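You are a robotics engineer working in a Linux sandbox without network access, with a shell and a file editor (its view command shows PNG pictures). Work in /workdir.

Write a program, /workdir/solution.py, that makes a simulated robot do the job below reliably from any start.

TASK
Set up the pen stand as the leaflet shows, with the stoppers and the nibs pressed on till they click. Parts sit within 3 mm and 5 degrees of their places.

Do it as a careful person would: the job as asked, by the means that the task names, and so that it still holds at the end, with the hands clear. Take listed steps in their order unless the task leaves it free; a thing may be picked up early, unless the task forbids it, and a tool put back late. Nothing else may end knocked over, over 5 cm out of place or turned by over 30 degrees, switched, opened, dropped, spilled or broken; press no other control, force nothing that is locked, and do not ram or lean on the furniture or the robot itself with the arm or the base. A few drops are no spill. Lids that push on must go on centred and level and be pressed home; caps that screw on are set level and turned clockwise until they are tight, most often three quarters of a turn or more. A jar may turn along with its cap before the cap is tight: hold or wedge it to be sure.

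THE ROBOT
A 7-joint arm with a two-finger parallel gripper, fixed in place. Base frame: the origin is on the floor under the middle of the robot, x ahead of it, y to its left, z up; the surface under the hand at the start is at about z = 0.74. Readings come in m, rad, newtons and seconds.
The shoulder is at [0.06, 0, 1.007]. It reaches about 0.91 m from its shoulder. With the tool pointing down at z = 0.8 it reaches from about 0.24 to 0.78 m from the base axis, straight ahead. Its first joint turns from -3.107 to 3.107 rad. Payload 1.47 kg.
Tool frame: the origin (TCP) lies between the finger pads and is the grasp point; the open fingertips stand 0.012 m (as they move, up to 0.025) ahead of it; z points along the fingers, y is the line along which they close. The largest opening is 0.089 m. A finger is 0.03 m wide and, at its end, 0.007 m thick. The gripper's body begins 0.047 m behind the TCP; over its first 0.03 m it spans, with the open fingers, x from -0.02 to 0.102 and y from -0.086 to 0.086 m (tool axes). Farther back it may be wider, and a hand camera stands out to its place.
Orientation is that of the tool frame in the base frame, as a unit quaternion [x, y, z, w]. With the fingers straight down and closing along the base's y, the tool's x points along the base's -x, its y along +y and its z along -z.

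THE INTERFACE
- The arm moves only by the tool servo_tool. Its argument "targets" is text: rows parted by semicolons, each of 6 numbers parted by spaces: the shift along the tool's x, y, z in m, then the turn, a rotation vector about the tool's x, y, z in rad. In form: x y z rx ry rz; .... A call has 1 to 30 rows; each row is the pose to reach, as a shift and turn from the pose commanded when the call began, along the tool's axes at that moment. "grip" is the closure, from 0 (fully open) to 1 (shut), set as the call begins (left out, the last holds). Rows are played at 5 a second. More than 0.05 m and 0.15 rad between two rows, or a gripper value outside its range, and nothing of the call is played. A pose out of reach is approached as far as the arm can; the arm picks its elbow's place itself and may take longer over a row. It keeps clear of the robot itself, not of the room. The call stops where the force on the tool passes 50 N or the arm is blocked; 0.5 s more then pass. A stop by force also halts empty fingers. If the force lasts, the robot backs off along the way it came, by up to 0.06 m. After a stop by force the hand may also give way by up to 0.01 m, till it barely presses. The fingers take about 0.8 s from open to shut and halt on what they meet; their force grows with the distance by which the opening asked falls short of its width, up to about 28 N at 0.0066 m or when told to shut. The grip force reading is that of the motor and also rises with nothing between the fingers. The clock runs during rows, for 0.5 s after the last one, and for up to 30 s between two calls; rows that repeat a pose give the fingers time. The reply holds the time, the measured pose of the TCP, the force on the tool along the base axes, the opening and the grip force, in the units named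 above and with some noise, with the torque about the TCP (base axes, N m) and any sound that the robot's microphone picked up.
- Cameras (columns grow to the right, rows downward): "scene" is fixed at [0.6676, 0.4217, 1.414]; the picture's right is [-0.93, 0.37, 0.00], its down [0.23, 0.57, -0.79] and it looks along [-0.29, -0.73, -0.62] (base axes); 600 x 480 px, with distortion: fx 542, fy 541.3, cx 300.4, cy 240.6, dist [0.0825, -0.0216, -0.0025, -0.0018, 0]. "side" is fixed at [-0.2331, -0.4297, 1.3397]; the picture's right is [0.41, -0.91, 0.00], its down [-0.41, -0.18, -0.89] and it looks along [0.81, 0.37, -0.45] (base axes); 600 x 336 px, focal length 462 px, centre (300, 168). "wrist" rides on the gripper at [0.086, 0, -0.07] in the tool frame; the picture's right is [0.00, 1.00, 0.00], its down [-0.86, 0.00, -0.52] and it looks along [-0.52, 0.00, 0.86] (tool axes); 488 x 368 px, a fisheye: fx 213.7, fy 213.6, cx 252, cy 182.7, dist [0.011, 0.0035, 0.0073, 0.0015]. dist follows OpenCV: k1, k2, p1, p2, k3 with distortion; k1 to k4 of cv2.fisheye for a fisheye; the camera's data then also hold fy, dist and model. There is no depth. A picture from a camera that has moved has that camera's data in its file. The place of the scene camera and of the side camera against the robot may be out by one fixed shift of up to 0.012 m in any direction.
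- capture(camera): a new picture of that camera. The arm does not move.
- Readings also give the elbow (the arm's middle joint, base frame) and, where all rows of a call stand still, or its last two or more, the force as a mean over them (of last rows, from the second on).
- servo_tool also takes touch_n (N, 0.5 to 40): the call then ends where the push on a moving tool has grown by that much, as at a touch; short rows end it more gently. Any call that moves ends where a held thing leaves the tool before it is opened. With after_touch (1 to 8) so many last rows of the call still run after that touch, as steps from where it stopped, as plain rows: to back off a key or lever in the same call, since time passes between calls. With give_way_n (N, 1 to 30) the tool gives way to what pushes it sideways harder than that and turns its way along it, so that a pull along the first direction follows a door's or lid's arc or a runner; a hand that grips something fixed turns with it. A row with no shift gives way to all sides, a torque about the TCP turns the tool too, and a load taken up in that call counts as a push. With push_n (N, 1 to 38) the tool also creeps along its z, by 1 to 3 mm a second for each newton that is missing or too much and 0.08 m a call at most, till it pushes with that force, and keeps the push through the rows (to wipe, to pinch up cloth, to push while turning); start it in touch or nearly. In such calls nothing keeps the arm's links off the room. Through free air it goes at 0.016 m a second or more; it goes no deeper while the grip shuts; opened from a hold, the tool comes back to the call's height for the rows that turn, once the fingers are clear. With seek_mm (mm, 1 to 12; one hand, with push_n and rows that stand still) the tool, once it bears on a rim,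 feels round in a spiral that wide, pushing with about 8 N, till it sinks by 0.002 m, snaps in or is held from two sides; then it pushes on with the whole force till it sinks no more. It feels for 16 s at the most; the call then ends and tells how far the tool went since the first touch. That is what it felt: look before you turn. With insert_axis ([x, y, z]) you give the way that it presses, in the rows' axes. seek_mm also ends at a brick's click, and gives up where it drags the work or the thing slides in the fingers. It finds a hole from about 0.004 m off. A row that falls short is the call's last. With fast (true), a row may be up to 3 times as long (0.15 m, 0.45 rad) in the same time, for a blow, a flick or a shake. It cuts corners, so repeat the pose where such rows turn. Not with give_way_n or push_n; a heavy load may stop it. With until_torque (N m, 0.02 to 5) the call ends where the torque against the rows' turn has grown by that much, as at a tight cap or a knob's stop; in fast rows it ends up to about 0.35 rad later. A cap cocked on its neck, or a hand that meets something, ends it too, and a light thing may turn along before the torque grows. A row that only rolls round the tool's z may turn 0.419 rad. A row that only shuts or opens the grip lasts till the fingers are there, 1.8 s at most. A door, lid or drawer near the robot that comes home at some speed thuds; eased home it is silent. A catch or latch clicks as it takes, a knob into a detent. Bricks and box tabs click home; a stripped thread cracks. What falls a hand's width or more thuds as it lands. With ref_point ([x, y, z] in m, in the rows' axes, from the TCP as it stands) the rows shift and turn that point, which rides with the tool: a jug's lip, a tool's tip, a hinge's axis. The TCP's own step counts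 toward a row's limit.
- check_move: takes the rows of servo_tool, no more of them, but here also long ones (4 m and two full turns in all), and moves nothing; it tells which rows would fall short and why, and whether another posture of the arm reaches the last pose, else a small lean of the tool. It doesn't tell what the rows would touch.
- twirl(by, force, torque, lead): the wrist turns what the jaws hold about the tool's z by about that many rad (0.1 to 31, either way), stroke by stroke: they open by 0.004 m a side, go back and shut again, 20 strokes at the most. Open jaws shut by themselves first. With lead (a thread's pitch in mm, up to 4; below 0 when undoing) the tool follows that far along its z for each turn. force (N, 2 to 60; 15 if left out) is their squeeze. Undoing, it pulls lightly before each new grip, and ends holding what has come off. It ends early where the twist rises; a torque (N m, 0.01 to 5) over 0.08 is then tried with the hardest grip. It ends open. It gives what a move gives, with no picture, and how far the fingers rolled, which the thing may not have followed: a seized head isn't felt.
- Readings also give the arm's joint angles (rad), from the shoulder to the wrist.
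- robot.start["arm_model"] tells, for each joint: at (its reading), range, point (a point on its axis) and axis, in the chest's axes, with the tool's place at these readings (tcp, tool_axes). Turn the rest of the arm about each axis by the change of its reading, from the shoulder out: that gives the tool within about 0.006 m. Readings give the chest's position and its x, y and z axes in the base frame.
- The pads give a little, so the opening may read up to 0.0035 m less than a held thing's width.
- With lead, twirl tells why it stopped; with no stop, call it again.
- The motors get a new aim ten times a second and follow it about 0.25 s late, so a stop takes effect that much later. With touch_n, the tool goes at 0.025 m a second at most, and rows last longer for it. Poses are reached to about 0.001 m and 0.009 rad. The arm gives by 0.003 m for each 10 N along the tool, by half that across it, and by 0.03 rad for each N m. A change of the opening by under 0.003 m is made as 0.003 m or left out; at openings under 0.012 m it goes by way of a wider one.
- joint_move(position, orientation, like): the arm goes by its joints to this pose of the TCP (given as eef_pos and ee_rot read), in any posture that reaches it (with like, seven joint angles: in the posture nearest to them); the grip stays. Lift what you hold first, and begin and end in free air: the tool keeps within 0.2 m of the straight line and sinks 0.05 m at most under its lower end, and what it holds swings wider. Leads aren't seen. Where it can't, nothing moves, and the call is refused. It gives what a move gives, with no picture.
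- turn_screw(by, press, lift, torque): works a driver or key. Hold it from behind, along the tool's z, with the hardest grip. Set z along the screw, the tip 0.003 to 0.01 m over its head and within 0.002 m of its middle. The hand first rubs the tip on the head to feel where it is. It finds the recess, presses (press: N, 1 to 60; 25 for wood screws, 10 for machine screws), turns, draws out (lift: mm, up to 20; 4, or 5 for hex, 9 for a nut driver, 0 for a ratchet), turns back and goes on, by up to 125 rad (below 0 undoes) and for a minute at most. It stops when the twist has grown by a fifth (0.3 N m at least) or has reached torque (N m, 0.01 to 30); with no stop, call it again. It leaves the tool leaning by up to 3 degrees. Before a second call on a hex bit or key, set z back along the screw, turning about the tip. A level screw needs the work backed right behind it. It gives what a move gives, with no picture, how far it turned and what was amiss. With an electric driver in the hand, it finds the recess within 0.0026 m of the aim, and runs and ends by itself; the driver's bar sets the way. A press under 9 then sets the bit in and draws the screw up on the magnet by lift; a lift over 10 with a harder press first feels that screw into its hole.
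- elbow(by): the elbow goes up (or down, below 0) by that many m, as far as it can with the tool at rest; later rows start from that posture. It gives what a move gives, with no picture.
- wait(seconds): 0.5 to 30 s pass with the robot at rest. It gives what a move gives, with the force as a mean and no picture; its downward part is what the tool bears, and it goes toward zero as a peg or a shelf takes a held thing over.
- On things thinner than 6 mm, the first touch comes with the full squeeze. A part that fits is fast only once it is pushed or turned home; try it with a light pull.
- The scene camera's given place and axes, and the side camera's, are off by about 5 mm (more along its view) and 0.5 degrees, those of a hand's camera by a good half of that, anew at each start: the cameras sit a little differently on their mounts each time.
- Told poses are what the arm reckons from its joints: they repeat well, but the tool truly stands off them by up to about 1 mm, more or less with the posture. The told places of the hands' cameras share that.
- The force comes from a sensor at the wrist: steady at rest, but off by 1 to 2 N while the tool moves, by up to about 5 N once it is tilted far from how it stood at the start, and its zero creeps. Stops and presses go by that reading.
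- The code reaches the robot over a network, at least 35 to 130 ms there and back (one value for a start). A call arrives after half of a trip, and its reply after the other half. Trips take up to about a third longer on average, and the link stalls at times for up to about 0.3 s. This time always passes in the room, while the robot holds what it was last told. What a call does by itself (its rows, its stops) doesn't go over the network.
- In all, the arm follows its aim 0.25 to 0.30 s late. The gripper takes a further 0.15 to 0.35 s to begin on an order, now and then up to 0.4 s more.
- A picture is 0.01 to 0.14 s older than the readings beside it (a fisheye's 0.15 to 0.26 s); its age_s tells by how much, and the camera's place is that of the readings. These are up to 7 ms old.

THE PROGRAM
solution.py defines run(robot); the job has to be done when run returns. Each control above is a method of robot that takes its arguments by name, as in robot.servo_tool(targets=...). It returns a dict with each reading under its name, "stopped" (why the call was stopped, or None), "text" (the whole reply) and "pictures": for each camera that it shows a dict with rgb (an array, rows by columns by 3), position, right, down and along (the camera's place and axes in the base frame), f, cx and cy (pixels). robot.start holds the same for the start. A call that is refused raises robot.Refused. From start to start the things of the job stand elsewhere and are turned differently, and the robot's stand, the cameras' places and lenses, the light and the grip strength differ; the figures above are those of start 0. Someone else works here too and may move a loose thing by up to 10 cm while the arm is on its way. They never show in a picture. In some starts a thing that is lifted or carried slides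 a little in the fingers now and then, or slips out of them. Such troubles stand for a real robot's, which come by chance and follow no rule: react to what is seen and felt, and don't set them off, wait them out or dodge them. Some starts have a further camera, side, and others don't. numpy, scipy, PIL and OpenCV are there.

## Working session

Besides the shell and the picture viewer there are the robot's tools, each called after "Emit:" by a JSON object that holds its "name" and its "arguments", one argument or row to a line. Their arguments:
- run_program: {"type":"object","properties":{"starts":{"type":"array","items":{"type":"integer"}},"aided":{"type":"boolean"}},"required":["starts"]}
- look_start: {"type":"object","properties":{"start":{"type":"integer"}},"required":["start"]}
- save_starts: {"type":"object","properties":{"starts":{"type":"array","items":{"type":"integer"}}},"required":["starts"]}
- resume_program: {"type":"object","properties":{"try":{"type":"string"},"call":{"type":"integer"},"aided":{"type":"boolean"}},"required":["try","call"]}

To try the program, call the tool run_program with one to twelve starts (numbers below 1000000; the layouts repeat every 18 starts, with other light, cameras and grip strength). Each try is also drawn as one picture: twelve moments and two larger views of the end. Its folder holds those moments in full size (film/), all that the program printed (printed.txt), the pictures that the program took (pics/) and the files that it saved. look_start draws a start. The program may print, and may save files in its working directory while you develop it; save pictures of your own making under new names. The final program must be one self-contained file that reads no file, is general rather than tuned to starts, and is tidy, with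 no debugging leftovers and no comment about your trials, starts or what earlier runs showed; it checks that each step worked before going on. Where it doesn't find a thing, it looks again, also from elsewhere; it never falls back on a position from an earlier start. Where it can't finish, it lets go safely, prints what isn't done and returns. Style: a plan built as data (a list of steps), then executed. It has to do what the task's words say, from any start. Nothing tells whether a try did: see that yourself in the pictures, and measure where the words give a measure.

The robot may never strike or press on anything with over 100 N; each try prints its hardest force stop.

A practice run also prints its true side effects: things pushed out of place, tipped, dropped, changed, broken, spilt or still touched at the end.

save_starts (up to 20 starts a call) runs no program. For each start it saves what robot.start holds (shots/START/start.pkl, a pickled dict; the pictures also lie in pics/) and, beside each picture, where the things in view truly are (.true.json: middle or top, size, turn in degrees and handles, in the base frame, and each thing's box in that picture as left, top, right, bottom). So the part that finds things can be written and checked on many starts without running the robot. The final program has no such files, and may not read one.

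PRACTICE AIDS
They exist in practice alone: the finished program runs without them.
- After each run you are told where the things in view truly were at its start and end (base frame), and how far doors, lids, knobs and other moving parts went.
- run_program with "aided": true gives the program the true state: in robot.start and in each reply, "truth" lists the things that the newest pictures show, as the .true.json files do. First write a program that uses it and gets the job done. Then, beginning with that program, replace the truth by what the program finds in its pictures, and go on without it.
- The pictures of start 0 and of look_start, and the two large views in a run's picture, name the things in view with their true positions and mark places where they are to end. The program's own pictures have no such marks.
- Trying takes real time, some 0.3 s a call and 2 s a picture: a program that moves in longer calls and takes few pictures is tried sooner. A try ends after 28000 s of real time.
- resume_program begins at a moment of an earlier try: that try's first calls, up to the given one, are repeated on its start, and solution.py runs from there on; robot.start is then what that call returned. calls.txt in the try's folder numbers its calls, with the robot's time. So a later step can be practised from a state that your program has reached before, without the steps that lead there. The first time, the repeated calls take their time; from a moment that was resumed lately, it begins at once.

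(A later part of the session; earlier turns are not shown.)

```bash
cd /workdir; cat src/10_shapes.py src/20_view.py
```

```text
"""Set up the pen stand: inkwells, stoppers, pen holders and nibs, in the leaflet's order.

Everything is found by fitting solid models of the parts to the wrist camera's
pictures. Grasps and paths are chosen against the same models. The plan is the
list PLAN at the end of this file; run() works through it and checks each step.
"""
from collections import namedtuple
from functools import cached_property, lru_cache

import cv2
import numpy as np
from scipy.spatial.transform import Rotation

MM = 0.001
DEG = np.pi / 180
X, Y, Z = np.eye(3)
TABLE_Z = 0.74
GREEN, LEATHER, WOOD, SLATE, BRASS, WHITE, RED, BLACK, HAND, PAPER = range(10)


# ------------------------------------------------------------------ geometry

def unit(v):
    v = np.asarray(v, float)
    return v / (np.linalg.norm(v, axis=-1, keepdims=True) + 1e-12)


def norm(v):
    return np.linalg.norm(v, axis=-1)


def turn(vector):
    return Rotation.from_rotvec(vector).as_matrix()


def turn_of(matrix):
    return Rotation.from_matrix(matrix).as_rotvec()


def angle(a, b):
    return np.arccos(np.clip(np.sum(unit(a) * unit(b), -1), -1, 1))


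def between(a, b):
    """The least turn from direction a to direction b."""
    return unit(np.cross(a, b)) * angle(a, b)


def heading(v):
    return np.arctan2(v[1], v[0])


def wrap(a):
    return (a + np.pi) % (2 * np.pi) - np.pi


def grid(*axes):
    return np.stack(np.meshgrid(*axes, indexing='ij'), -1).reshape(-1, len(axes))


def ring_of(count):
    a = (np.arange(count) + 0.5) * 2 * np.pi / count
    return np.stack([np.cos(a), np.sin(a), 0 * a], 1)


class Pose:
    """A place p and axes R; calling it maps points out of its frame."""

    def __init__(self, p=(0, 0, 0), R=np.eye(3)):
        self.p, self.R = np.array(p, float), np.array(R, float)

    def __call__(self, points):
        return np.asarray(points) @ self.R.T + self.p

    def __matmul__(self, other):
        return Pose(self(other.p), self.R @ other.R)

    def local(self, points):
        return (points - self.p) @ self.R

    def inverse(self):
        return Pose(-self.p @ self.R, self.R.T)

    def shifted(self, by):
        return Pose(self.p + by, self.R)

    @property
    def axis(self):
        return self.R[:, 2]

    @property
    def tilt(self):
        return angle(self.axis, Z)


def slab(origin, rays, low, high):
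    """Where rays enter and leave a box."""
    step = 1 / np.where(np.abs(rays) < 1e-9, 1e-9, rays)
    a, b = (low - origin) * step, (high - origin) * step
    return np.maximum(np.minimum(a, b).max(1), 0), np.maximum(a, b).min(1)


class Box:
    """A box between two corners (mm), with the round holes of its top face."""

    def __init__(self, low, high, stuff, holes=(), frame=Pose(), sharp='top sides'):
        self.low, self.high = np.array(low) * MM, np.array(high) * MM
        self.stuff, self.frame = stuff, frame
        size = self.high - self.low
        lines = []
        for k, (i, j) in enumerate(((1, 2), (0, 2), (0, 1))):
            count = int(np.clip(size[k] / (3 * MM), 3, 40))
            for a in (self.low, self.high):
                for b in (self.low, self.high):
                    if ('sides' if k == 2 else 'top' if b is self.high else 'foot') in sharp:
                        points = np.zeros((count, 3))
                        points[:, k] = self.low[k] + size[k] * np.linspace(0.06, 0.94, count)
                        points[:, i], points[:, j] = a[i], b[j]
                        lines.append((points, np.tile(np.eye(3)[k], (count, 1))))
        for x, y, radius in holes:
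            ring = ring_of(int(16 + 2 * radius))
            lines.append(((ring * radius + (x, y, high[2])) * MM, np.cross(Z, ring)))
        self.lines = lines

    def distance(self, points):
        d = np.maximum(self.low - points, points - self.high)
        return norm(np.maximum(d, 0)) + np.minimum(d.max(-1), 0)

    def hit(self, origin, rays, shrink=0.0):
        enter, leave = slab(origin, rays, self.low + shrink, self.high - shrink)
        return np.where(enter < leave, enter, np.inf), np.full(len(rays), self.stuff)

    def outline(self, eye):
        return self.lines

    def skin(self, spacing):
        points = grid(*(np.linspace(a, b, int(np.ceil((b - a) / spacing)) + 1) for a, b in zip(self.low, self.high)))
        return self.frame(points[self.distance(points) > -1e-6])


class Lathe:
    """A turned solid. Its profile lists (radius mm, height mm, stuff from there on, sharp)."""
    CELL, MARGIN = 0.2 * MM, 16 * MM

    def __init__(self, profile, frame=Pose()):
        self.frame = frame
        self.rz = np.array([row[:2] for row in profile]) * MM
        (_, bottom), (radius, top) = self.rz.min(0), self.rz.max(0)
        self.low, self.high = np.array([-radius, -radius, bottom]), np.array([radius, radius, top])
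        r, z = np.meshgrid(np.arange(0, radius + self.MARGIN, self.CELL),
                           np.arange(bottom - self.MARGIN, top + self.MARGIN, self.CELL), indexing='ij')
        grid = np.stack([r, z], -1)
        gaps, inside = [], np.zeros(r.shape, bool)
        for a, b in zip(self.rz[:-1], self.rz[1:]):
            along = np.clip((grid - a) @ (b - a) / ((b - a) @ (b - a)), 0, 1)
            gaps.append(norm(grid - a - along[..., None] * (b - a)))
            if a[1] != b[1]:
                inside ^= ((a[1] > z) != (b[1] > z)) & (r < a[0] + (z - a[1]) * (b[0] - a[0]) / (b[1] - a[1]))
        self.field = np.min(gaps, 0) * np.where(inside, -1, 1)
        self.stuffs = np.array([row[2] for row in profile])[np.argmin(gaps, 0)]
        self.lines = []
        for r, z, _, sharp in profile:
            if sharp:
                ring = ring_of(int(16 + 2 * r))
                self.lines.append(((ring * r + Z * z) * MM, np.cross(Z, ring)))

    def cells(self, points):
        i = np.hypot(points[..., 0], points[..., 1]) / self.CELL
        j = (points[..., 2] - self.low[2] + self.MARGIN) / self.CELL
        ci, cj = np.minimum(i, self.field.shape[0] - 1), np.clip(j, 0, self.field.shape[1] - 1)
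        return ((ci + 0.5).astype(int), (cj + 0.5).astype(int)), np.hypot(i - ci, j - cj) * self.CELL

    def distance(self, points):
        cell, beyond = self.cells(points)
        d = self.field[cell]
        return np.where(beyond > 0, np.hypot(d, beyond), d)

    def hit(self, origin, rays, shrink=0.0):
        depth, stuff = np.full(len(rays), np.inf), np.zeros(len(rays), int)
        enter, leave = slab(origin, rays, self.low, self.high)
        k = np.flatnonzero(enter < leave)
        if len(k):
            t = enter[k, None] + (leave - enter)[k, None] * np.linspace(0, 1, 40)
            points = origin + t[..., None] * rays[k, None]
            solid = self.distance(points) < -shrink
            rows, first = np.arange(len(k)), solid.argmax(1)
            depth[k] = np.where(solid.any(1), t[rows, first], np.inf)
            stuff[k] = self.stuffs[self.cells(points[rows, first])[0]]
        return depth, stuff

    def outline(self, eye):
        lines = list(self.lines)
        reach, bearing = np.hypot(eye[0], eye[1]) + 1e-9, heading(eye)
        for a, b in zip(self.rz[:-1], self.rz[1:]):
            dr, dz = b - a
            if dz < 1.9 * MM:
                continue
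            cosine = (a[0] + dr * (eye[2] - a[1]) / dz) / reach
            if abs(cosine) < 0.97:
                count = max(2, int(dz / (1.6 * MM)))
                rz = a + (b - a) * ((np.arange(count) + 0.5) / count)[:, None]
                for side in (-1, 1):
                    phi = bearing + side * np.arccos(cosine)
                    out = np.array([np.cos(phi), np.sin(phi), 0])
                    lines.append((rz[:, :1] * out + rz[:, 1:] * Z, np.tile(unit(dr * out + dz * Z), (count, 1))))
        return lines

    def skin(self, spacing):
        rz = np.vstack([np.linspace(a, b, int(norm(b - a) / spacing) + 1, endpoint=False)
                        for a, b in zip(self.rz[:-1], self.rz[1:])])
        return np.vstack([ring_of(1 + int(2 * np.pi * r / spacing)) * r + z * Z for r, z in rz])


class NibTube(Lathe):
    """A tube whose upper part is cut away to a point on its -y side."""
    RADIUS, SHOULDER, LENGTH = 3.8 * MM, 20 * MM, 38 * MM

    def __init__(self):
        r, top = self.RADIUS / MM, self.LENGTH / MM
        super().__init__([(0, 0, BRASS, 0), (r, 0, BRASS, 1), (r, top, BRASS, 0), (0, top, BRASS, 0)])
        z = np.linspace(self.SHOULDER + 0.2 * MM, self.LENGTH - 0.3 * MM, 18)
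        for side in (-1, 1):
            points = np.stack([side * np.sqrt(self.RADIUS ** 2 - self.cut(z) ** 2), self.cut(z), z], 1)
            self.lines.append((points, unit(np.gradient(points, axis=0))))

    def cut(self, z):
        return self.RADIUS * (2 * ((self.LENGTH - np.clip(z, 0, self.LENGTH)) / (self.LENGTH - self.SHOULDER)) ** 2 - 1)

    def distance(self, points):
        return np.maximum(super().distance(points), 0.8 * (points[..., 1] - self.cut(points[..., 2])))

    def outline(self, eye):
        return [(p[self.distance(p) < 0.3 * MM], t[self.distance(p) < 0.3 * MM]) for p, t in super().outline(eye)]


class Thing:
    """Some solids at a pose."""

    def __init__(self, kind, pose, solids=None):
        self.kind, self.pose = kind, pose
        self.solids = solids or MODELS[kind]

    @property
    def middle(self):
        return self.pose(self.solids[0].frame((self.solids[0].low + self.solids[0].high) / 2))

    @property
    def standing(self):
        return abs(self.pose.axis[2]) > np.cos(10 * DEG)

    @property
    def radius(self):
        """That of a ball about the middle which holds the thing."""
        return norm(self.solids[0].high - self.solids[0].low) / 2 + 0.02 * (len(self.solids) > 1)

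    def distance(self, points):
        return np.min([s.distance((self.pose @ s.frame).local(points)) for s in self.solids], 0)

    def outline(self, eye):
        """Points on the edges that show from the eye, with the edges' directions."""
        points, tangents = [], []
        for solid in self.solids:
            frame = self.pose @ solid.frame
            for p, t in solid.outline(frame.local(eye)):
                points.append(frame(p))
                tangents.append(t @ frame.R.T)
        return np.vstack(points), np.vstack(tangents)


def cast(things, eye, rays, shrink=0.0):
    """The depth and the stuff that each ray meets first; the table lies under everything."""
    depth = (TABLE_Z - shrink - eye[2]) / np.minimum(rays[:, 2], -1e-3)
    stuff = np.full(len(rays), GREEN)
    for thing in things:
        for solid in thing.solids:
            frame = thing.pose @ solid.frame
            d, s = solid.hit(frame.local(eye), rays @ frame.R, shrink)
            nearer = d < depth
            depth, stuff = np.where(nearer, d, depth), np.where(nearer, s, stuff)
    return depth, stuff


# -------------------------------------------------------------------- models

WELLS = [(-30, -16), (30, -16)]
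SOCKETS = [(-64, 30), (64, 30)]
RACK = {'nib': [(0, -75, 30), (0, -25, 30)], 'black holder': [(0, 25, 6)], 'red holder': [(0, 75, 6)]}
SLATE_TOP, SOCKET_TOP, BLOCK_TOP = 24, 58, 30
SOCKET = [(0, 24, BRASS, 0), (10.9, 24, BRASS, 1), (10.9, 25.8, BRASS, 0), (8.1, 28, BRASS, 0), (8.1, 53, BRASS, 0),
          (9.7, 57, BRASS, 0), (9.7, 58, BRASS, 1), (7.7, 58, BRASS, 1), (5.2, 50, BRASS, 0), (5.2, 26, BRASS, 0),
          (0, 26, BRASS, 0)]
LEAFLET_LEAN = 30 * DEG


def holder(stuff):
    return [Lathe([(0, 0, stuff, 0), (4.4, 0, stuff, 1), (4.4, 30, stuff, 0), (5.6, 80, stuff, 0), (5.3, 104.2, BRASS, 0),
                   (6, 104.3, BRASS, 1), (6, 120.6, BRASS, 1), (2.7, 120.6, BRASS, 0), (2.7, 128.4, BRASS, 1),
                   (2, 129, BRASS, 0), (0, 129, BRASS, 0)])]


MODELS = {
    'board': [Box((-193.9, -128.9, 0), (193.9, 128.9, 9.9), WOOD, sharp='top'),
              Box((-186.9, -121.9, 0), (186.9, 121.9, 10), LEATHER, sharp='top')],
    'base': [Box((-85, -55, 0), (85, 55, 6), SLATE, sharp=''),
             Box((-82, -52, 0), (82, 52, SLATE_TOP), SLATE, [(x, y, 17.4) for x, y in WELLS], sharp='top')]
            + [Lathe(SOCKET, Pose((x * MM, y * MM, 0))) for x, y in SOCKETS],
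    'block': [Box((-22.1, -98, 0), (22.1, 98, BLOCK_TOP), WOOD)],
    'leaflet': [Box((-212, 0, 0), (212, 3, 306), PAPER, frame=Pose(R=turn(-LEAFLET_LEAN * X)), sharp='top sides foot')],
    'inkwell': [Lathe([(0, 0, WHITE, 0), (15.7, 0, WHITE, 0), (16.9, 1.2, WHITE, 1), (16.9, 15, WHITE, 0),
                       (21, 17.4, WHITE, 1), (21, 21.7, WHITE, 1), (21, 25.5, WHITE, 1), (20.9, 28, WHITE, 0),
                       (20, 32.2, WHITE, 1), (18, 33, WHITE, 0), (10.3, 33, WHITE, 0), (9.6, 32.8, SLATE, 1),
                       (9.6, 5, SLATE, 0), (0, 5, SLATE, 0)])],
    'stopper': [Lathe([(0, 0, WOOD, 0), (9, 0, WOOD, 1), (9.8, 1.2, WOOD, 0), (9.8, 7, BRASS, 0), (14.6, 7, BRASS, 1),
                       (14.6, 10.2, BRASS, 1), (4.8, 12, BRASS, 0), (4.8, 15, BRASS, 0), (7.4, 17.2, BRASS, 1),
                       (7.4, 26.4, BRASS, 1), (4, 27.8, BRASS, 0), (0, 28, BRASS, 0)])],
    'black holder': holder(BLACK),
    'red holder': holder(RED),
    'nib': [NibTube()],
}

FULL_GAP = 0.0889
PAD = 16


def tip_of(gap):
    """How far the fingertips stand ahead of the TCP; they swing on an arc."""
    return np.sqrt(0.055 ** 2 - (0.0355 - (FULL_GAP - gap) / 2) ** 2) - 0.030


def fingers(gap, grow=0):
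    """The boxes of both fingers and their links, in the tool frame."""
    y, z = gap / 2 / MM, tip_of(gap) / MM
    boxes = []
    for low, high in (((-PAD, y, z - 45), (PAD, y + 7, z)), ((-9, y + 7, z - 45), (9, y + 13.5, z - 9)),
                      ((-PAD, y, z - 62), (PAD, y + 20, z - 40)), ((-9, y, z - 95), (9, y + 42, z - 55))):
        for side in (0, np.pi):
            boxes.append(Box(np.array(low) - grow, np.array(high) + grow, HAND, frame=Pose(R=turn(side * Z)), sharp=''))
    return boxes


PALM = [Box((-23, -52, -110), (23, 52, -47), HAND, sharp=''), Box((-36, -50, -190), (36, 50, -110), HAND, sharp='')]
FITTINGS = [Box((-56, -19, -120), (-23, 19, -82), HAND, sharp=''),
            Box((-14, -13, -26), (14, 13, 0), HAND, frame=Pose((0.086, 0, -0.074), turn(-31 * DEG * Y)), sharp=''),
            Box((-60, -7, -22), (-14, 7, -10), HAND, frame=Pose((0.086, 0, -0.074), turn(-31 * DEG * Y)), sharp='')]


# -------------------------------------------------------------------- pictures

# The shades of each stuff: log red/green, log blue/green and log brightness, then their spreads.
SHADES = {
    GREEN: [(-0.26, -0.25, 4.4, 0.10, 0.08, 0.35), (-0.16, -0.16, 5.0, 0.05, 0.05, 0.22)],
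    LEATHER: [(0.71, -0.57, 3.7, 0.07, 0.16, 0.30), (0.57, -0.31, 4.3, 0.05, 0.06, 0.18), (0.48, -0.21, 4.6, 0.05, 0.05, 0.18)],
    WOOD: [(0.42, -1.12, 3.8, 0.04, 0.20, 0.27), (0.34, -0.69, 4.5, 0.04, 0.10, 0.18), (0.27, -0.40, 4.9, 0.04, 0.08, 0.20)],
    SLATE: [(0.03, -0.08, 3.4, 0.18, 0.15, 0.50), (-0.03, 0.00, 4.6, 0.04, 0.05, 0.28)],
    BRASS: [(0.34, -1.65, 3.6, 0.08, 0.28, 0.33), (0.25, -1.05, 4.3, 0.05, 0.18, 0.27), (0.20, -0.70, 4.8, 0.05, 0.12, 0.26),
            (0.13, -0.40, 5.2, 0.05, 0.12, 0.18)],
    WHITE: [(0.15, -0.22, 4.3, 0.12, 0.11, 0.35), (0.04, -0.07, 5.2, 0.05, 0.06, 0.25), (0.01, -0.03, 5.5, 0.04, 0.05, 0.20)],
    RED: [(1.30, -1.22, 3.4, 0.12, 0.20, 0.25), (1.05, -0.85, 4.0, 0.14, 0.25, 0.30)],
    BLACK: [(0.50, -0.75, 2.8, 0.16, 0.28, 0.22), (0.15, -0.20, 3.3, 0.15, 0.20, 0.30)],
    HAND: [(0.11, -0.45, 3.1, 0.15, 0.28, 0.53)],
    PAPER: [(0.10, -0.16, 4.8, 0.05, 0.07, 0.30), (0.05, -0.08, 5.3, 0.04, 0.05, 0.22)],
}


def tones(rgb):
    logs = np.log(cv2.GaussianBlur(rgb, (0, 0), 0.7) + 6)
    return np.stack([logs[..., 0] - logs[..., 1], logs[..., 2] - logs[..., 1], logs.mean(-1)], -1)


def likelihoods(tone):
    """The log likelihood of each stuff for each of these tones."""
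    return np.stack([np.max([-4.5 * np.log1p((((tone - shade[:3]) / shade[3:]) ** 2).sum(-1) / 6) - np.log(shade[3:]).sum()
                             for shade in np.float32(SHADES[stuff])], 0) for stuff in sorted(SHADES)], -1)


class Camera:
    """What is learnt about the wrist camera: how it sits on its mount, and its colour cast."""

    def __init__(self):
        self.mount, self.tint = Pose(), np.zeros(3, np.float32)

    def balance(self, views):
        """Take the colour cast from the table top and the board's leather."""
        tone = np.vstack([tones(view.rgb)[::5, ::5].reshape(-1, 3) for view in views])
        for width in (2.5, 2, 1.5):
            offs = [tone - SHADES[stuff][-1][:3] for stuff in (GREEN, LEATHER)]
            offs = [off[norm((off - self.tint) / (0.05, 0.05, 0.3)) < width] for off in offs]
            if min(map(len, offs)) > 50:
                self.tint = np.mean([np.median(off, 0) for off in offs], 0).astype(np.float32)


class View:
    """One picture of the wrist camera."""

    def __init__(self, picture, told, camera, tool, gap):
        self.rgb = picture['rgb'].astype(np.float32)
        self.focal = np.array([picture['f'], picture.get('fy', picture['f'])])
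        self.centre = np.array([picture['cx'], picture['cy']])
        self.dist = np.array(picture['dist'], float)
        self.told, self.camera = told, camera
        self.hand = Thing('hand', tool, fingers(gap, grow=2) + PALM)
        self.size = np.array(self.rgb.shape[1::-1])

    @property
    def pose(self):
        return self.told @ self.camera.mount

    @cached_property
    def matches(self):
        """How well each pixel suits each stuff, from 0 to 1."""
        logs = likelihoods(tones(self.rgb) - self.camera.tint)
        return np.clip(1 + (logs - np.maximum(logs.max(-1, keepdims=True), 1)) / 6, 0, 1)

    @cached_property
    def clear(self):
        """The pixels that show the room, not the hand or the lens's rim."""
        pixels = np.stack(np.meshgrid(*(np.arange(1.5, n, 4) for n in self.size)), -1)
        free = cast([self.hand], self.pose.p, self.rays(pixels).reshape(-1, 3))[1].reshape(pixels.shape[:2]) != HAND
        free = cv2.erode((free & self.inside(pixels, 0)).astype(np.uint8), np.ones((3, 3)), borderValue=0)
        return cv2.resize(free, tuple(self.size), interpolation=cv2.INTER_NEAREST) > 0

    def cells(self, points):
        """The rows and columns at which the points show."""
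        q = np.clip(self.project(points) + 0.5, 0, self.size - 1).astype(int)
        return q[..., 1], q[..., 0]

    def bend(self, theta):
        return theta * np.polyval([*self.dist[::-1], 1], theta ** 2)

    def project(self, points):
        q = self.pose.local(points)
        r = np.hypot(q[..., 0], q[..., 1]) + 1e-12
        return q[..., :2] * (self.bend(np.arctan2(r, q[..., 2])) / r)[..., None] * self.focal + self.centre

    def rays(self, pixels):
        q = (pixels - self.centre) / self.focal
        r = norm(q) + 1e-12
        table = np.linspace(0, 1.6, 400)
        theta = np.interp(r, self.bend(table), table)
        return np.concatenate([q * (np.sin(theta) / r)[..., None], np.cos(theta)[..., None]], -1) @ self.pose.R.T

    def inside(self, pixels, margin=5):
        return (((pixels > margin) & (pixels < self.size - margin)).all(-1)
                & (norm(pixels - self.centre) < 0.485 * self.size[0] - margin))

    def sample(self, image, pixels):
        q = pixels.astype(np.float32)
        return cv2.remap(image, q[..., 0], q[..., 1], cv2.INTER_CUBIC, borderMode=cv2.BORDER_REPLICATE)

    def visible_edges(self, thing, others):
        """The thing's edge points that nothing hides, with their directions."""
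        eye = self.pose.p
        points, tangents = thing.outline(eye)
        keep = self.inside(self.project(points)) & (norm(np.cross(unit(points - eye), tangents)) > 0.2)
        points, tangents = points[keep], tangents[keep]
        depth, _ = cast([thing, self.hand, *others], eye, unit(points - eye), shrink=0.25 * MM)
        keep = depth > norm(points - eye) - 0.8 * MM
        return points[keep], tangents[keep]

    def find_edges(self, points, tangents, reach):
        """For each point: the picture's normal, the offset of the real edge along it and its strength."""
        pixels = self.project(points)
        along = unit(self.project(points + tangents * 0.2 * MM) - pixels)
        normal = np.stack([-along[:, 1], along[:, 0]], 1)
        steps = np.arange(-reach - 1, reach + 1.01, 0.5)
        line = pixels[:, None] + steps[:, None] * normal[:, None]
        colours = sum(self.sample(self.rgb, line + s * along[:, None]) for s in (-1, 0, 1)) / 3
        slope = norm(colours[:, 2:] - colours[:, :-2]) / np.sqrt(colours[:, 1:-1].mean(-1).clip(0) + 15)
        peak = (slope[:, 1:-1] >= slope[:, 2:]) & (slope[:, 1:-1] > slope[:, :-2])
        merit = peak * np.sqrt(slope[:, 1:-1]) * np.exp(-(steps[2:-2] / reach) ** 2)
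        rows, k = np.arange(len(points)), merit.argmax(1) + 1
        a, b, c = slope[rows, k - 1], slope[rows, k], slope[rows, k + 1]
        offset = steps[k + 1] + 0.25 * np.clip((c - a) / (2 * b - a - c + 1e-9), -1, 1)
        return normal, offset, np.where(merit.max(1) > 0, b, 0)


def fit(views, things, sigmas, others=(), reaches=(4, 3, 2, 1.5, 1.5), mount_sigma=None):
    """Move the things (and, with mount_sigma, the camera) till their edges meet those of the pictures.

    sigmas holds for each thing how far it may be off: six figures (shift, turn)
    and the axes that they refer to. Returns each thing's share of edges found.
    """
    n = 6 * len(things) + 6
    prior, moved = np.zeros((n, n)), np.zeros(n)
    for k, (sigma, axes) in enumerate([*sigmas, (mount_sigma or [1e-7] * 6, np.eye(3))]):
        frame = np.kron(np.eye(2), axes)
        prior[6 * k:6 * k + 6, 6 * k:6 * k + 6] = frame @ np.diag(np.array(sigma, float) ** -2) @ frame.T
    for reach in reaches:
        rows, offsets, weights, owners = [np.zeros((0, n))], [np.zeros(0)], [np.zeros(0)], [np.zeros(0)]
        for view in views:
            camera = view.pose
            for k, thing in enumerate(things):
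                points, tangents = view.visible_edges(thing, [t for t in (*things, *others) if t is not thing])
                if len(points) < 4:
                    continue
                normal, offset, strength = view.find_edges(points, tangents, reach)
                pixels = view.project(points)
                g = np.stack([np.sum((view.project(points + 1e-5 * e) - pixels) * normal, 1) for e in np.eye(3)], 1) / 1e-5
                row = np.zeros((len(points), n))
                row[:, 6 * k:6 * k + 6] = np.hstack([g, np.cross(points - thing.pose.p, g)])
                row[:, -6:] = -np.hstack([g @ camera.R, np.cross(points - camera.p, g) @ camera.R])
                rows.append(row)
                offsets.append(offset)
                weights.append(np.clip(strength / 1.5, 0, 1) ** 2)
                owners.append(np.full(len(points), k))
        rows, offsets, weights, owners = np.vstack(rows), *map(np.concatenate, (offsets, weights, owners))
        step = np.zeros(n)
        for scale in (1.0, 0.6, 0.4, 0.3, 0.3):
            w = weights / (1 + ((offsets - rows @ step) / (scale * reach)) ** 2) ** 2
            step = np.linalg.solve(rows.T @ (rows * w[:, None]) + prior, rows.T @ (w * offsets) - prior @ moved)
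        moved += step
        for k, thing in enumerate(things):
            thing.pose = Pose(thing.pose.p + step[6 * k:6 * k + 3], turn(step[6 * k + 3:6 * k + 6]) @ thing.pose.R)
        if mount_sigma:
            views[0].camera.mount = views[0].camera.mount @ Pose(step[-6:-3], turn(step[-3:]))
    found = (np.abs(offsets - rows @ step) < 0.7) & (weights > 0.15)
    return [found[owners == k].sum() / max(np.sum(owners == k), 12) for k in range(len(things))]
```

```bash
cd /workdir; cat src/25_find.py src/27_scene.py src/30_arm.py
```

```text
# -------------------------------------------------------------- finding things

STOCK = {'inkwell': 2, 'stopper': 2, 'black holder': 1, 'red holder': 1, 'nib': 2}
REST_TILTS = {'inkwell': (0, 76, 90, 180), 'stopper': (0, 51, 113, 180), 'black holder': (89,), 'red holder': (89,),
              'nib': (0, 90)}
TELLTALE = {'inkwell': WHITE, 'stopper': BRASS, 'black holder': BLACK, 'red holder': RED, 'nib': BRASS}
WORKSPACE = np.array([(0.22, -0.42), (1.0, 0.66)])
HALF_TURN = Pose(R=turn(np.pi * Z))
LONG_REACHES, SHORT_REACHES = (5, 3, 2, 1.5), (3, 2, 1.5, 1.5)
FLAT = ([0.01, 0.01, 1e-5, 1e-4, 1e-4, 0.1], np.eye(3))
NEARLY_FLAT = ([0.01, 0.01, 3e-4, 2e-3, 2e-3, 0.1], np.eye(3))
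NUDGES = [Pose(side * way * far, turn(yaw * DEG * Z)) for far, yaw in ((10 * MM, 0), (15 * MM, 3), (15 * MM, -3))
          for way in (X, Y) for side in (-1, 1)]


def floor_at(points, things):
    """The height of the flat top under each point."""
    height = np.full(points.shape[:-1], TABLE_Z)
    for thing in things:
        if thing.kind in ('board', 'base', 'block'):
            box, local = thing.solids[thing.kind == 'base'], thing.pose.local(points)
            over = (np.abs(local[..., :2]) < box.high[:2]).all(-1)
            height = np.where(over, np.maximum(height, thing.pose.p[2] + box.high[2]), height)
    return height


def resting(kind, middle, tilt, bearing, floor):
    """A part at rest with its middle over a point, its top leaning by tilt towards the bearing."""
    part = Thing(kind, Pose(R=turn(bearing * Z) @ turn(tilt * Y)))
    radii, heights = part.solids[0].rz.T
    lowest = np.min(heights * np.cos(tilt) - radii * abs(np.sin(tilt)))
    part.pose = Pose([*(middle[:2] - part.middle[:2]), floor - lowest], part.pose.R)
    return part


def leeway(part, shift=3 * MM):
    """How far a part at rest may be from where it is thought to be, as fit() takes it."""
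    if part.standing:
        return [shift, shift, 2e-4, 2e-3, 2e-3, 0.05 if part.kind == 'nib' else 1e-4], np.eye(3)
    across = unit(np.cross(Z, part.pose.axis))
    return [shift, shift, 1 * MM, 1e-3, 0.03, 0.1], np.stack([np.cross(across, Z), across, Z], 1)


def nudges_of(part):
    """Small moves, in its own frame, from which to fit a part anew."""
    if part.standing:
        return [Pose(way * 2.5 * MM) for way in ring_of(4)]
    middle, across = part.pose.local(part.middle), unit(np.cross(Z, part.pose.axis)) @ part.pose.R
    return [Pose(middle + along * MM * Z, turn(tip * DEG * across)) @ Pose(-middle)
            for along in (0, -2.5, 2.5, -5, 5) for tip in (0, -14, 14)][1:]


def search_face(views, kind, places, height):
    """The best of the places (x, y, yaw) for a thing that shows a large face of one stuff."""
    box = MODELS[kind][kind in ('board', 'base')]
    span = box.high - box.low
    shares = grid(np.linspace(0, 1, 6), np.linspace(0, 1, 6))
    rim = shares[(np.abs(shares - 0.5) == 0.5).any(1)]
    across = [0, 2] if kind == 'leaflet' else [0, 1]
    probes = np.tile(box.high, (len(shares) + len(rim), 1))
    probes[:, across] = box.low[across] + np.vstack([8 * MM + shares * (span[across] - 16 * MM),
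                                                     -10 * MM + rim * (span[across] + 20 * MM)])
    probes = box.frame(probes) + height * Z
    weights = np.r_[np.full(len(shares), 1 / len(shares)), np.full(len(rim), -1 / len(rim))]
    grounds = [stuff for stuff in (GREEN, LEATHER) if stuff != box.stuff]
    maps = [(view.matches[..., box.stuff] - view.matches[..., grounds].max(-1)) * view.clear for view in views]

    def merit(places):
        c, s = np.cos(places[:, 2:]), np.sin(places[:, 2:])
        points = np.stack([places[:, :1] + c * probes[:, 0] - s * probes[:, 1],
                           places[:, 1:2] + s * probes[:, 0] + c * probes[:, 1], 0 * c + probes[:, 2]], -1)
        return sum(image[view.cells(points)] for view, image in zip(views, maps)) @ weights / len(views)

    merits = merit(places)
    places = np.array([places[np.argmax(merits - 9 * (places[:, 2] != yaw))] for yaw in np.unique(places[:, 2])])
    for step, keep in ((10 * MM, 12), (5 * MM, 4), (2.5 * MM, 2)):
        best = places[np.argsort(-merit(places))[:keep]]
        places = (best[:, None] + grid(*[np.arange(-2, 3)] * 3) * (step, step, 6 * step)).reshape(-1, 3)
    merits = merit(places)
    x, y, yaw = places[merits.argmax()]
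    return Thing(kind, Pose((x, y, height), turn(yaw * Z))) if merits.max() > 0.25 else None


def refit(thing, views, others, sigma, nudges, reaches=LONG_REACHES, enough=0.8):
    """Fit the thing from its pose and from nudged ones, and keep the best. Returns the share of edges found."""
    start, best = thing.pose, (-1, thing.pose)
    for nudge in (Pose(), *nudges):
        thing.pose = start @ nudge
        share = fit(views, [thing], [sigma], [t for t in others if t is not thing], reaches)[0]
        if share > best[0] + 0.03:
            best = share, thing.pose
        if share > enough:
            break
    share, thing.pose = best
    return share


class Patch:
    """The pixels round a ball in one view, with how much better each stuff suits them than what lies behind."""

    def __init__(self, view, middle, radius, others, across=36):
        self.view, self.eye = view, view.pose.p
        reach = view.focal[0] * 1.15 * radius / max(norm(middle - self.eye), 1.5 * radius)
        self.step = max(1, int(2 * reach / across))
        offsets = np.arange(-int(reach / self.step) - 1, int(reach / self.step) + 2) * self.step
        self.width = len(offsets)
        pixels = np.round(view.project(middle)).astype(int) + grid(offsets, offsets)
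        self.corner, self.rays = pixels[0], view.rays(pixels)
        self.depth, behind = cast([*others, view.hand], self.eye, self.rays)
        columns, rows = np.clip(pixels, 0, view.size - 1).T
        self.open = view.inside(pixels, 2)
        self.matches = view.matches[rows, columns]
        before = np.where(behind == PAPER, 0.85, self.matches[np.arange(len(pixels)), behind])
        self.gains = (self.matches - before[:, None]) * self.open[:, None]

    def cover(self, thing):
        """The pixels that the thing would fill, and with what."""
        depth, stuff = cast([thing], self.eye, self.rays)
        k = np.flatnonzero((stuff != GREEN) & (depth < self.depth + 1 * MM) & self.open)
        return k, stuff[k]

    def slid(self, thing, shifts):
        """The gain in pixels for the thing moved by each of the shifts."""
        k, stuff = self.cover(thing)
        moves = np.round((self.view.project(thing.middle + shifts) - self.view.project(thing.middle)) / self.step).astype(int)
        i, j = (np.clip(a + b[:, None], 0, self.width - 1) for a, b in zip(np.divmod(k, self.width), moves.T))
        return self.gains[i * self.width + j, stuff].sum(1) * self.step ** 2


def colour_check(thing, views, others):
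    """How well the thing's colours suit the pictures, how much better than its absence would, and its pixel count."""
    total = np.zeros(3)
    for view in views:
        if view.inside(view.project(thing.middle), -20):
            patch = Patch(view, thing.middle, thing.radius, [t for t in others if t is not thing], 60)
            k, stuff = patch.cover(thing)
            total += np.array([patch.matches[k, stuff].sum(), patch.gains[k, stuff].sum(), len(k)]) * patch.step ** 2
    return total[0] / max(total[2], 1), total[1] / max(total[2], 1), total[2]


def table_top(views):
    """The outline of the table's top, as far as it shows."""
    points = grid(*(np.arange(a - 0.1, b + 0.1, 0.01) for a, b in WORKSPACE.T), [TABLE_Z])
    votes = np.array([(view.matches[..., GREEN][view.cells(points)] > 0.9, view.clear[view.cells(points)]) for view in views])
    green = (votes[:, 0] & votes[:, 1]).sum(0) > 0.6 * votes[:, 1].sum(0)
    green = cv2.morphologyEx(green.reshape(len(np.unique(points[:, 0])), -1).astype(np.uint8), cv2.MORPH_OPEN, np.ones((3, 3)))
    return cv2.convexHull(points[green.ravel() > 0, :2].astype(np.float32))


def within(outline, points):
    """How far the points lie inside an outline."""
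    return np.array([cv2.pointPolygonTest(outline, (float(x), float(y)), True) for x, y in points[:, :2]])


def spots(views, kind, things, table, count):
    """Places where the pictures show a part's colour and the known things don't account for it."""
    radius = MODELS[kind][0].high[0]
    cell = min(radius / 2, 4 * MM)
    board = next(t for t in things if t.kind == 'board')
    axes = [np.arange(max(a, c - 0.36), min(b, c + 0.36), cell) for (a, b), c in zip(WORKSPACE.T, board.pose.p)]
    points = grid(*axes, [TABLE_Z])
    points[:, 2] = floor_at(points, things) + 0.85 * radius
    gain, seen = np.zeros(len(points)), np.zeros(len(points))
    for view in views:
        cells = view.cells(points)
        matches, clear = view.matches[cells], view.clear[cells]
        k = np.flatnonzero(clear & (matches[:, TELLTALE[kind]] > 0.5))
        depth, behind = cast(things, view.pose.p, unit(points[k] - view.pose.p))
        gain[k] += (matches[k, TELLTALE[kind]] - np.where(behind == PAPER, 0.9, matches[k, behind])) * (depth > norm(points[k] - view.pose.p))
        seen += clear
    level = cv2.GaussianBlur((gain / (seen + 0.5)).reshape(len(axes[0]), -1), (0, 0), max(radius / 2, 4 * MM) / cell).ravel()
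    found = []
    for _ in range(60):
        best = points[level.argmax()]
        if level.max() < 0.05 or len(found) == count:
            break
        level[norm(points[:, :2] - best[:2]) < 25 * MM] = 0
        if within(table, best[None])[0] > 0:
            found.append(best)
    return found


def make_out(kind, spot, views, others):
    """How sure it is that a part of this kind is at a spot, and the part in the pose that suits the pictures best."""
    sample = Thing(kind, Pose())
    views = sorted((view for view in views if view.clear[view.cells(spot)]), key=lambda view: norm(view.pose.p - spot))[:4]
    play = max(10 * MM, 0.7 * sample.radius * ('holder' in kind))
    patches = [Patch(view, spot, sample.radius + play, others, 110 if 'holder' in kind else 48) for view in views]
    steps = np.linspace(-play, play, 31 if 'holder' in kind else 11)
    shifts, rivals = grid(steps, steps, [0]), []
    for floor in np.unique(floor_at(spot + ring_of(8) * 15 * MM, others)):
        borne = (floor_at((spot + shifts)[:, None] + ring_of(4) * 3 * MM, others) == floor).any(1)
        for tilt in REST_TILTS[kind]:
            guesses = []
            for bearing in np.arange(0, 360, 360 if tilt % 180 == 0 else 5 if 'holder' in kind else 15):
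                part = resting(kind, spot, tilt * DEG, bearing * DEG, floor)
                gains = borne * sum(patch.slid(part, shifts) for patch in patches)
                guesses.append((gains.max(), Thing(kind, part.pose.shifted(shifts[gains.argmax()]))))
            guesses.sort(key=lambda guess: -guess[0])
            rivals += guesses[:1] + [g for g in guesses if angle(g[1].pose.axis, guesses[0][1].pose.axis) > 0.8][:1]
    rivals.sort(key=lambda rival: -rival[0])
    results = []
    for gain, part in rivals[:8]:
        if gain > 0.6 * max(rivals[0][0], 0):
            edges = fit(views, [part], [leeway(part)], others, SHORT_REACHES)[0]
            _, contrast, pixels = colour_check(part, views, others)
            results.append((contrast * pixels * edges, part))
    if not results:
        return 0, None
    part = max(results, key=lambda result: result[0])[1]
    return confirm(part, views, others), part


def confirm(part, views, others, sigma=None):
    """Fit a part where it is expected; returns how sure it is that the part is there, from 0 to 1."""
    edges = refit(part, views, others, sigma or leeway(part), nudges_of(part), SHORT_REACHES)
    suits, contrast, _ = colour_check(part, views, others)
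    return suits * edges * np.clip(contrast / (0.12 if part.kind == 'nib' else 0.35), 0, 1)


class Trouble(Exception):
    """Something did not go as planned."""


def find_board(views):
    places = grid(*(np.arange(a, b, 0.025) for a, b in WORKSPACE.T), np.arange(0, 180, 15) * DEG)
    return search_face(views, 'board', places, TABLE_Z)


def find_fixtures(views):
    """The board, the base, the block and the leaflet. Fitting them also shows how the camera sits on its mount."""
    board = find_board(views)
    if not board:
        raise Trouble('the board is not in sight')
    level = TABLE_Z + 10 * MM
    offsets = np.arange(-0.3, 0.3, 0.02)
    places = grid(board.pose.p[0] + offsets, board.pose.p[1] + offsets, np.arange(0, 180, 15) * DEG)
    base, block = (search_face(views, kind, places, level) for kind in ('base', 'block'))
    if not (base and block):
        raise Trouble('the base or the block is not in sight')
    base = max((base, Thing('base', base.pose @ HALF_TURN)), key=lambda t: colour_check(t, views, [board, block])[0])
    fit(views, [board, base], [FLAT, FLAT], [block], (8, 5, 3, 2), mount_sigma=[4 * MM] * 3 + [0.008] * 3)
    refit(block, views, [board, base], FLAT, NUDGES)
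    shares = fit(views, [board, base, block], [FLAT, NEARLY_FLAT, FLAT], (), (2, 1.5, 1.5),
                 mount_sigma=[2 * MM] * 3 + [0.004] * 3)
    if shares[1] < 0.5:
        raise Trouble('the base is not seen clearly')
    yaw, back, aside = grid(np.arange(0, 360, 10) * DEG, np.arange(0.16, 0.45, 0.03), np.arange(-0.2, 0.21, 0.04)).T
    places = np.stack([board.pose.p[0] - np.sin(yaw) * back + np.cos(yaw) * aside,
                       board.pose.p[1] + np.cos(yaw) * back + np.sin(yaw) * aside, yaw], 1)
    leaflet = search_face(views, 'leaflet', places, TABLE_Z)
    if leaflet:
        refit(leaflet, views, [board, base, block], FLAT, NUDGES)
    return [thing for thing in (board, base, block, leaflet) if thing]


def seat_leeway(part):
    """A pen holder has play in its socket, and a nib rides on it."""
    shift, lean = {'nib': (2, 0.02), 'black holder': (0.5, 0.02), 'red holder': (0.5, 0.02)}.get(part.kind, (1, 2e-3))
    return [shift * MM, shift * MM, 2e-4, lean, lean, 0.05 if part.kind == 'nib' else 1e-4], np.eye(3)


class Scene:
    """What is where: all things but the one in the hand, and which of them sit in the plan's places."""

    def __init__(self, plan, views, in_hand=None):
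        self.views, self.things = views, find_fixtures(views)
        self.table = table_top(views)
        self.placed = {'base': self.get('base')}
        for step in plan:
            if step.on in self.placed:
                part = Thing(step.kind, self.seat(step))
                if confirm(part, views, self.things, seat_leeway(part)) > 0.35 and self.is_home(part, step):
                    self.place(part, step)
        wanted = {kind: count - sum(t.kind == kind for t in self.things) - (kind == in_hand) for kind, count in STOCK.items()}
        racked = self.racked(wanted)
        self.things += [part for _, part in racked]
        self.complete = all([self.find_loose(kind, wanted[kind], [r for r in racked if r[1].kind == kind]) for kind in STOCK])

    def get(self, kind):
        return next(thing for thing in self.things if thing.kind == kind)

    def without(self, *things):
        return [thing for thing in self.things if thing not in things]

    def loose(self, kind):
        return [thing for thing in self.things if thing.kind == kind and thing not in self.placed.values()]

    def seat(self, step):
        return Pose(self.placed[step.on].pose(np.array(step.at) * MM), self.placed['base'].pose.R)

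    def is_home(self, part, step):
        seat = self.seat(step)
        return norm(part.pose.p - seat.p) < 3 * MM and angle(part.pose.axis, seat.axis) < 5 * DEG

    def place(self, part, step):
        self.things.append(part)
        self.placed[step.name] = part

    def racked(self, wanted):
        """The parts on the block, each with how sure that is; they also tell which way round the block stands."""
        block, choices = self.get('block'), []
        for pose in (block.pose, block.pose @ HALF_TURN):
            parts = [Thing(kind, pose @ Pose(np.array(place) * MM)) for kind in RACK if wanted[kind] for place in RACK[kind]]
            found = [(confirm(part, self.views, self.things + parts), part) for part in parts]
            choices.append([(sure, part) for sure, part in found if sure > 0.2])
        return max(choices, key=lambda found: sum(sure for sure, _ in found))

    def find_loose(self, kind, count, found):
        """Keep the likeliest `count` parts of a kind, looking beyond those found if need be; says if all are there."""
        if sum(sure > 0.4 for sure, _ in found) < count:
            for spot in spots(self.views, kind, self.things, self.table, count + 2):
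                sure, part = make_out(kind, spot, self.views, self.things)
                if sure > 0.3 and all(norm(part.middle - other.middle) > 1.5 * part.solids[0].high[0] for _, other in found):
                    found.append((sure, part))
                    self.things.append(part)
                if sum(sure > 0.6 for sure, _ in found) >= count:
                    break
        found.sort(key=lambda entry: -entry[0])
        self.things = self.without(*(part for _, part in found[count:]))
        return len(found) >= count


# ------------------------------------------------------------------- the arm

SHOULDER = np.array([0.06, 0, 1.007])
UPPER_ARM, FOREARM, FOREARM_DROOP = 0.2977, 0.3512, 12.75 * DEG
WRIST_BACK, WRIST_ASIDE = 0.2468, 0.076
ROLL_LIMIT = 2.85
CAMERA = Pose((0.086, 0, -0.0695), np.stack([Y, turn(-31.1 * DEG * Y) @ -X, turn(-31.1 * DEG * Y) @ Z], 1))


def posture(p, z):
    """The arm with its elbow up, for TCP places p and tool directions z (any number).

    Returns the elbow, the wrist centre, the direction from that towards the
    tool's axis, and whether the arm can stand like this.
    """
    flange = p - WRIST_BACK * z
    wrist = flange - WRIST_ASIDE * unit((flange - SHOULDER) * (1, 1, 0))
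    for _ in range(5):
        line = wrist - SHOULDER
        span, out = norm(line), unit(line * (1, 1, 0))
        lift = np.arcsin(line[..., 2] / span) + np.arccos(
            np.clip((span ** 2 + UPPER_ARM ** 2 - FOREARM ** 2) / (2 * span * UPPER_ARM), -1, 1))
        elbow = SHOULDER + UPPER_ARM * (np.cos(lift)[..., None] * out + np.sin(lift)[..., None] * Z)
        slope = np.arcsin(unit(wrist - elbow)[..., 2]) - FOREARM_DROOP
        forearm = np.cos(slope)[..., None] * out + np.sin(slope)[..., None] * Z
        aside = unit(forearm - z * np.sum(forearm * z, -1, keepdims=True))
        wrist = flange - WRIST_ASIDE * aside
    bend = angle(forearm, z)
    able = ((norm(wrist - SHOULDER) < UPPER_ARM + FOREARM - 0.009) & (norm((wrist - SHOULDER)[..., :2]) > 0.17)
            & (bend > 0.25) & (bend < 2.35))
    return elbow, wrist, aside, able


def roll_of(p, R):
    """The last joint's angle for tool poses, and whether the arm reaches them."""
    _, _, aside, able = posture(p, R[..., 2])
    roll = np.arctan2(-np.sum(aside * R[..., 1], -1), np.sum(aside * R[..., 0], -1))
    return roll, able & (np.abs(roll) < ROLL_LIMIT)


def tool_axes(p, z, roll):
    aside = posture(p, z)[2]
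    x = np.cos(roll)[..., None] * aside + np.sin(roll)[..., None] * np.cross(z, aside)
    return np.stack([x, np.cross(z, x), z], -1)


def sweep(a, b, step=0.036, swing=0.11):
    """Tool poses from a to b on a straight line; the last joint never passes its stop."""
    rolls = [roll_of(e.p, e.R)[0] for e in (a, b)]
    count = int(max(norm(b.p - a.p) / step, (abs(rolls[1] - rolls[0]) + angle(a.axis, b.axis)) / swing)) + 1
    while True:
        t = np.linspace(0, 1, count + 1)
        p, z = a.p + t[:, None] * (b.p - a.p), unit(a.axis + t[:, None] * (b.axis - a.axis))
        R = tool_axes(p, z, rolls[0] + t * (rolls[1] - rolls[0]))
        if norm(turn_of(R[:-1].transpose(0, 2, 1) @ R[1:])).max() < 1.15 * swing or count > 150:
            return [Pose(*e) for e in zip(p[1:], R[1:])]
        count += 1 + count // 4


def slide(a, b, step):
    """Tool poses from a to a nearby b."""
    by = turn_of(b.R @ a.R.T)
    count = int(max(norm(b.p - a.p) / step, norm(by) / 0.1)) + 1
    return [Pose(a.p + t * (b.p - a.p), turn(t * by) @ a.R) for t in np.linspace(0, 1, count + 1)[1:]]


class Arm:
    """The robot's controls, in terms of poses."""

    def __init__(self, robot):
        self.robot, self.camera = robot, Camera()
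        self.sightings, self.sounds = [], []
        self.read(robot.start)

    def read(self, reply):
        self.tool = Pose(reply['eef_pos'], Rotation.from_quat(reply['ee_rot']).as_matrix())
        self.force, self.gap = np.array(reply['ft_force']), reply['finger_gap']
        self.stopped = reply['stopped']
        self.sounds += [line for line in reply['text'].splitlines() if line.startswith('heard')]

    @property
    def touched(self):
        return 'changed by as much' in (self.stopped or '')

    @property
    def heard_click(self):
        return any(word in sound for sound in self.sounds for word in ('snap', 'click'))

    def follow(self, poses, rest=1, **options):
        """Play the poses; says whether all of them were played."""
        poses = poses + poses[-1:] * rest
        for k in range(0, len(poses), 30):
            start = self.tool if k == 0 else poses[k - 1]
            rows = [np.r_[start.local(pose.p), turn_of(start.R.T @ pose.R)] for pose in poses[k:k + 30]]
            self.read(self.robot.servo_tool(targets='; '.join(' '.join(f'{v:.5f}' for v in row) for row in rows), **options))
            if self.stopped:
                return False
        return True

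    def open_to(self, gap):
        self.follow([self.tool], rest=0, grip=float(np.clip(1 - gap / FULL_GAP, 0, 1)))

    def look(self):
        """A picture from the wrist, in the frame in which the TCP is told."""
        picture = self.robot.capture(camera='wrist')['pictures']['wrist']
        axes = Rotation.from_matrix(np.stack([picture[k] for k in ('right', 'down', 'along')], 1)).as_matrix()
        self.sightings.append((self.tool.R, picture['position'] - self.tool(CAMERA.p)))
        rows = np.vstack([np.hstack([R, np.eye(3)]) for R, _ in self.sightings])
        apart = np.linalg.solve(rows.T @ rows + np.diag([0.5, 0.5, 0.5, 0.05, 0.05, 0.05]),
                                rows.T @ np.concatenate([d for _, d in self.sightings]))
        return View(picture, Pose(picture['position'] - apart[3:], axes), self.camera, self.tool, self.gap)
```

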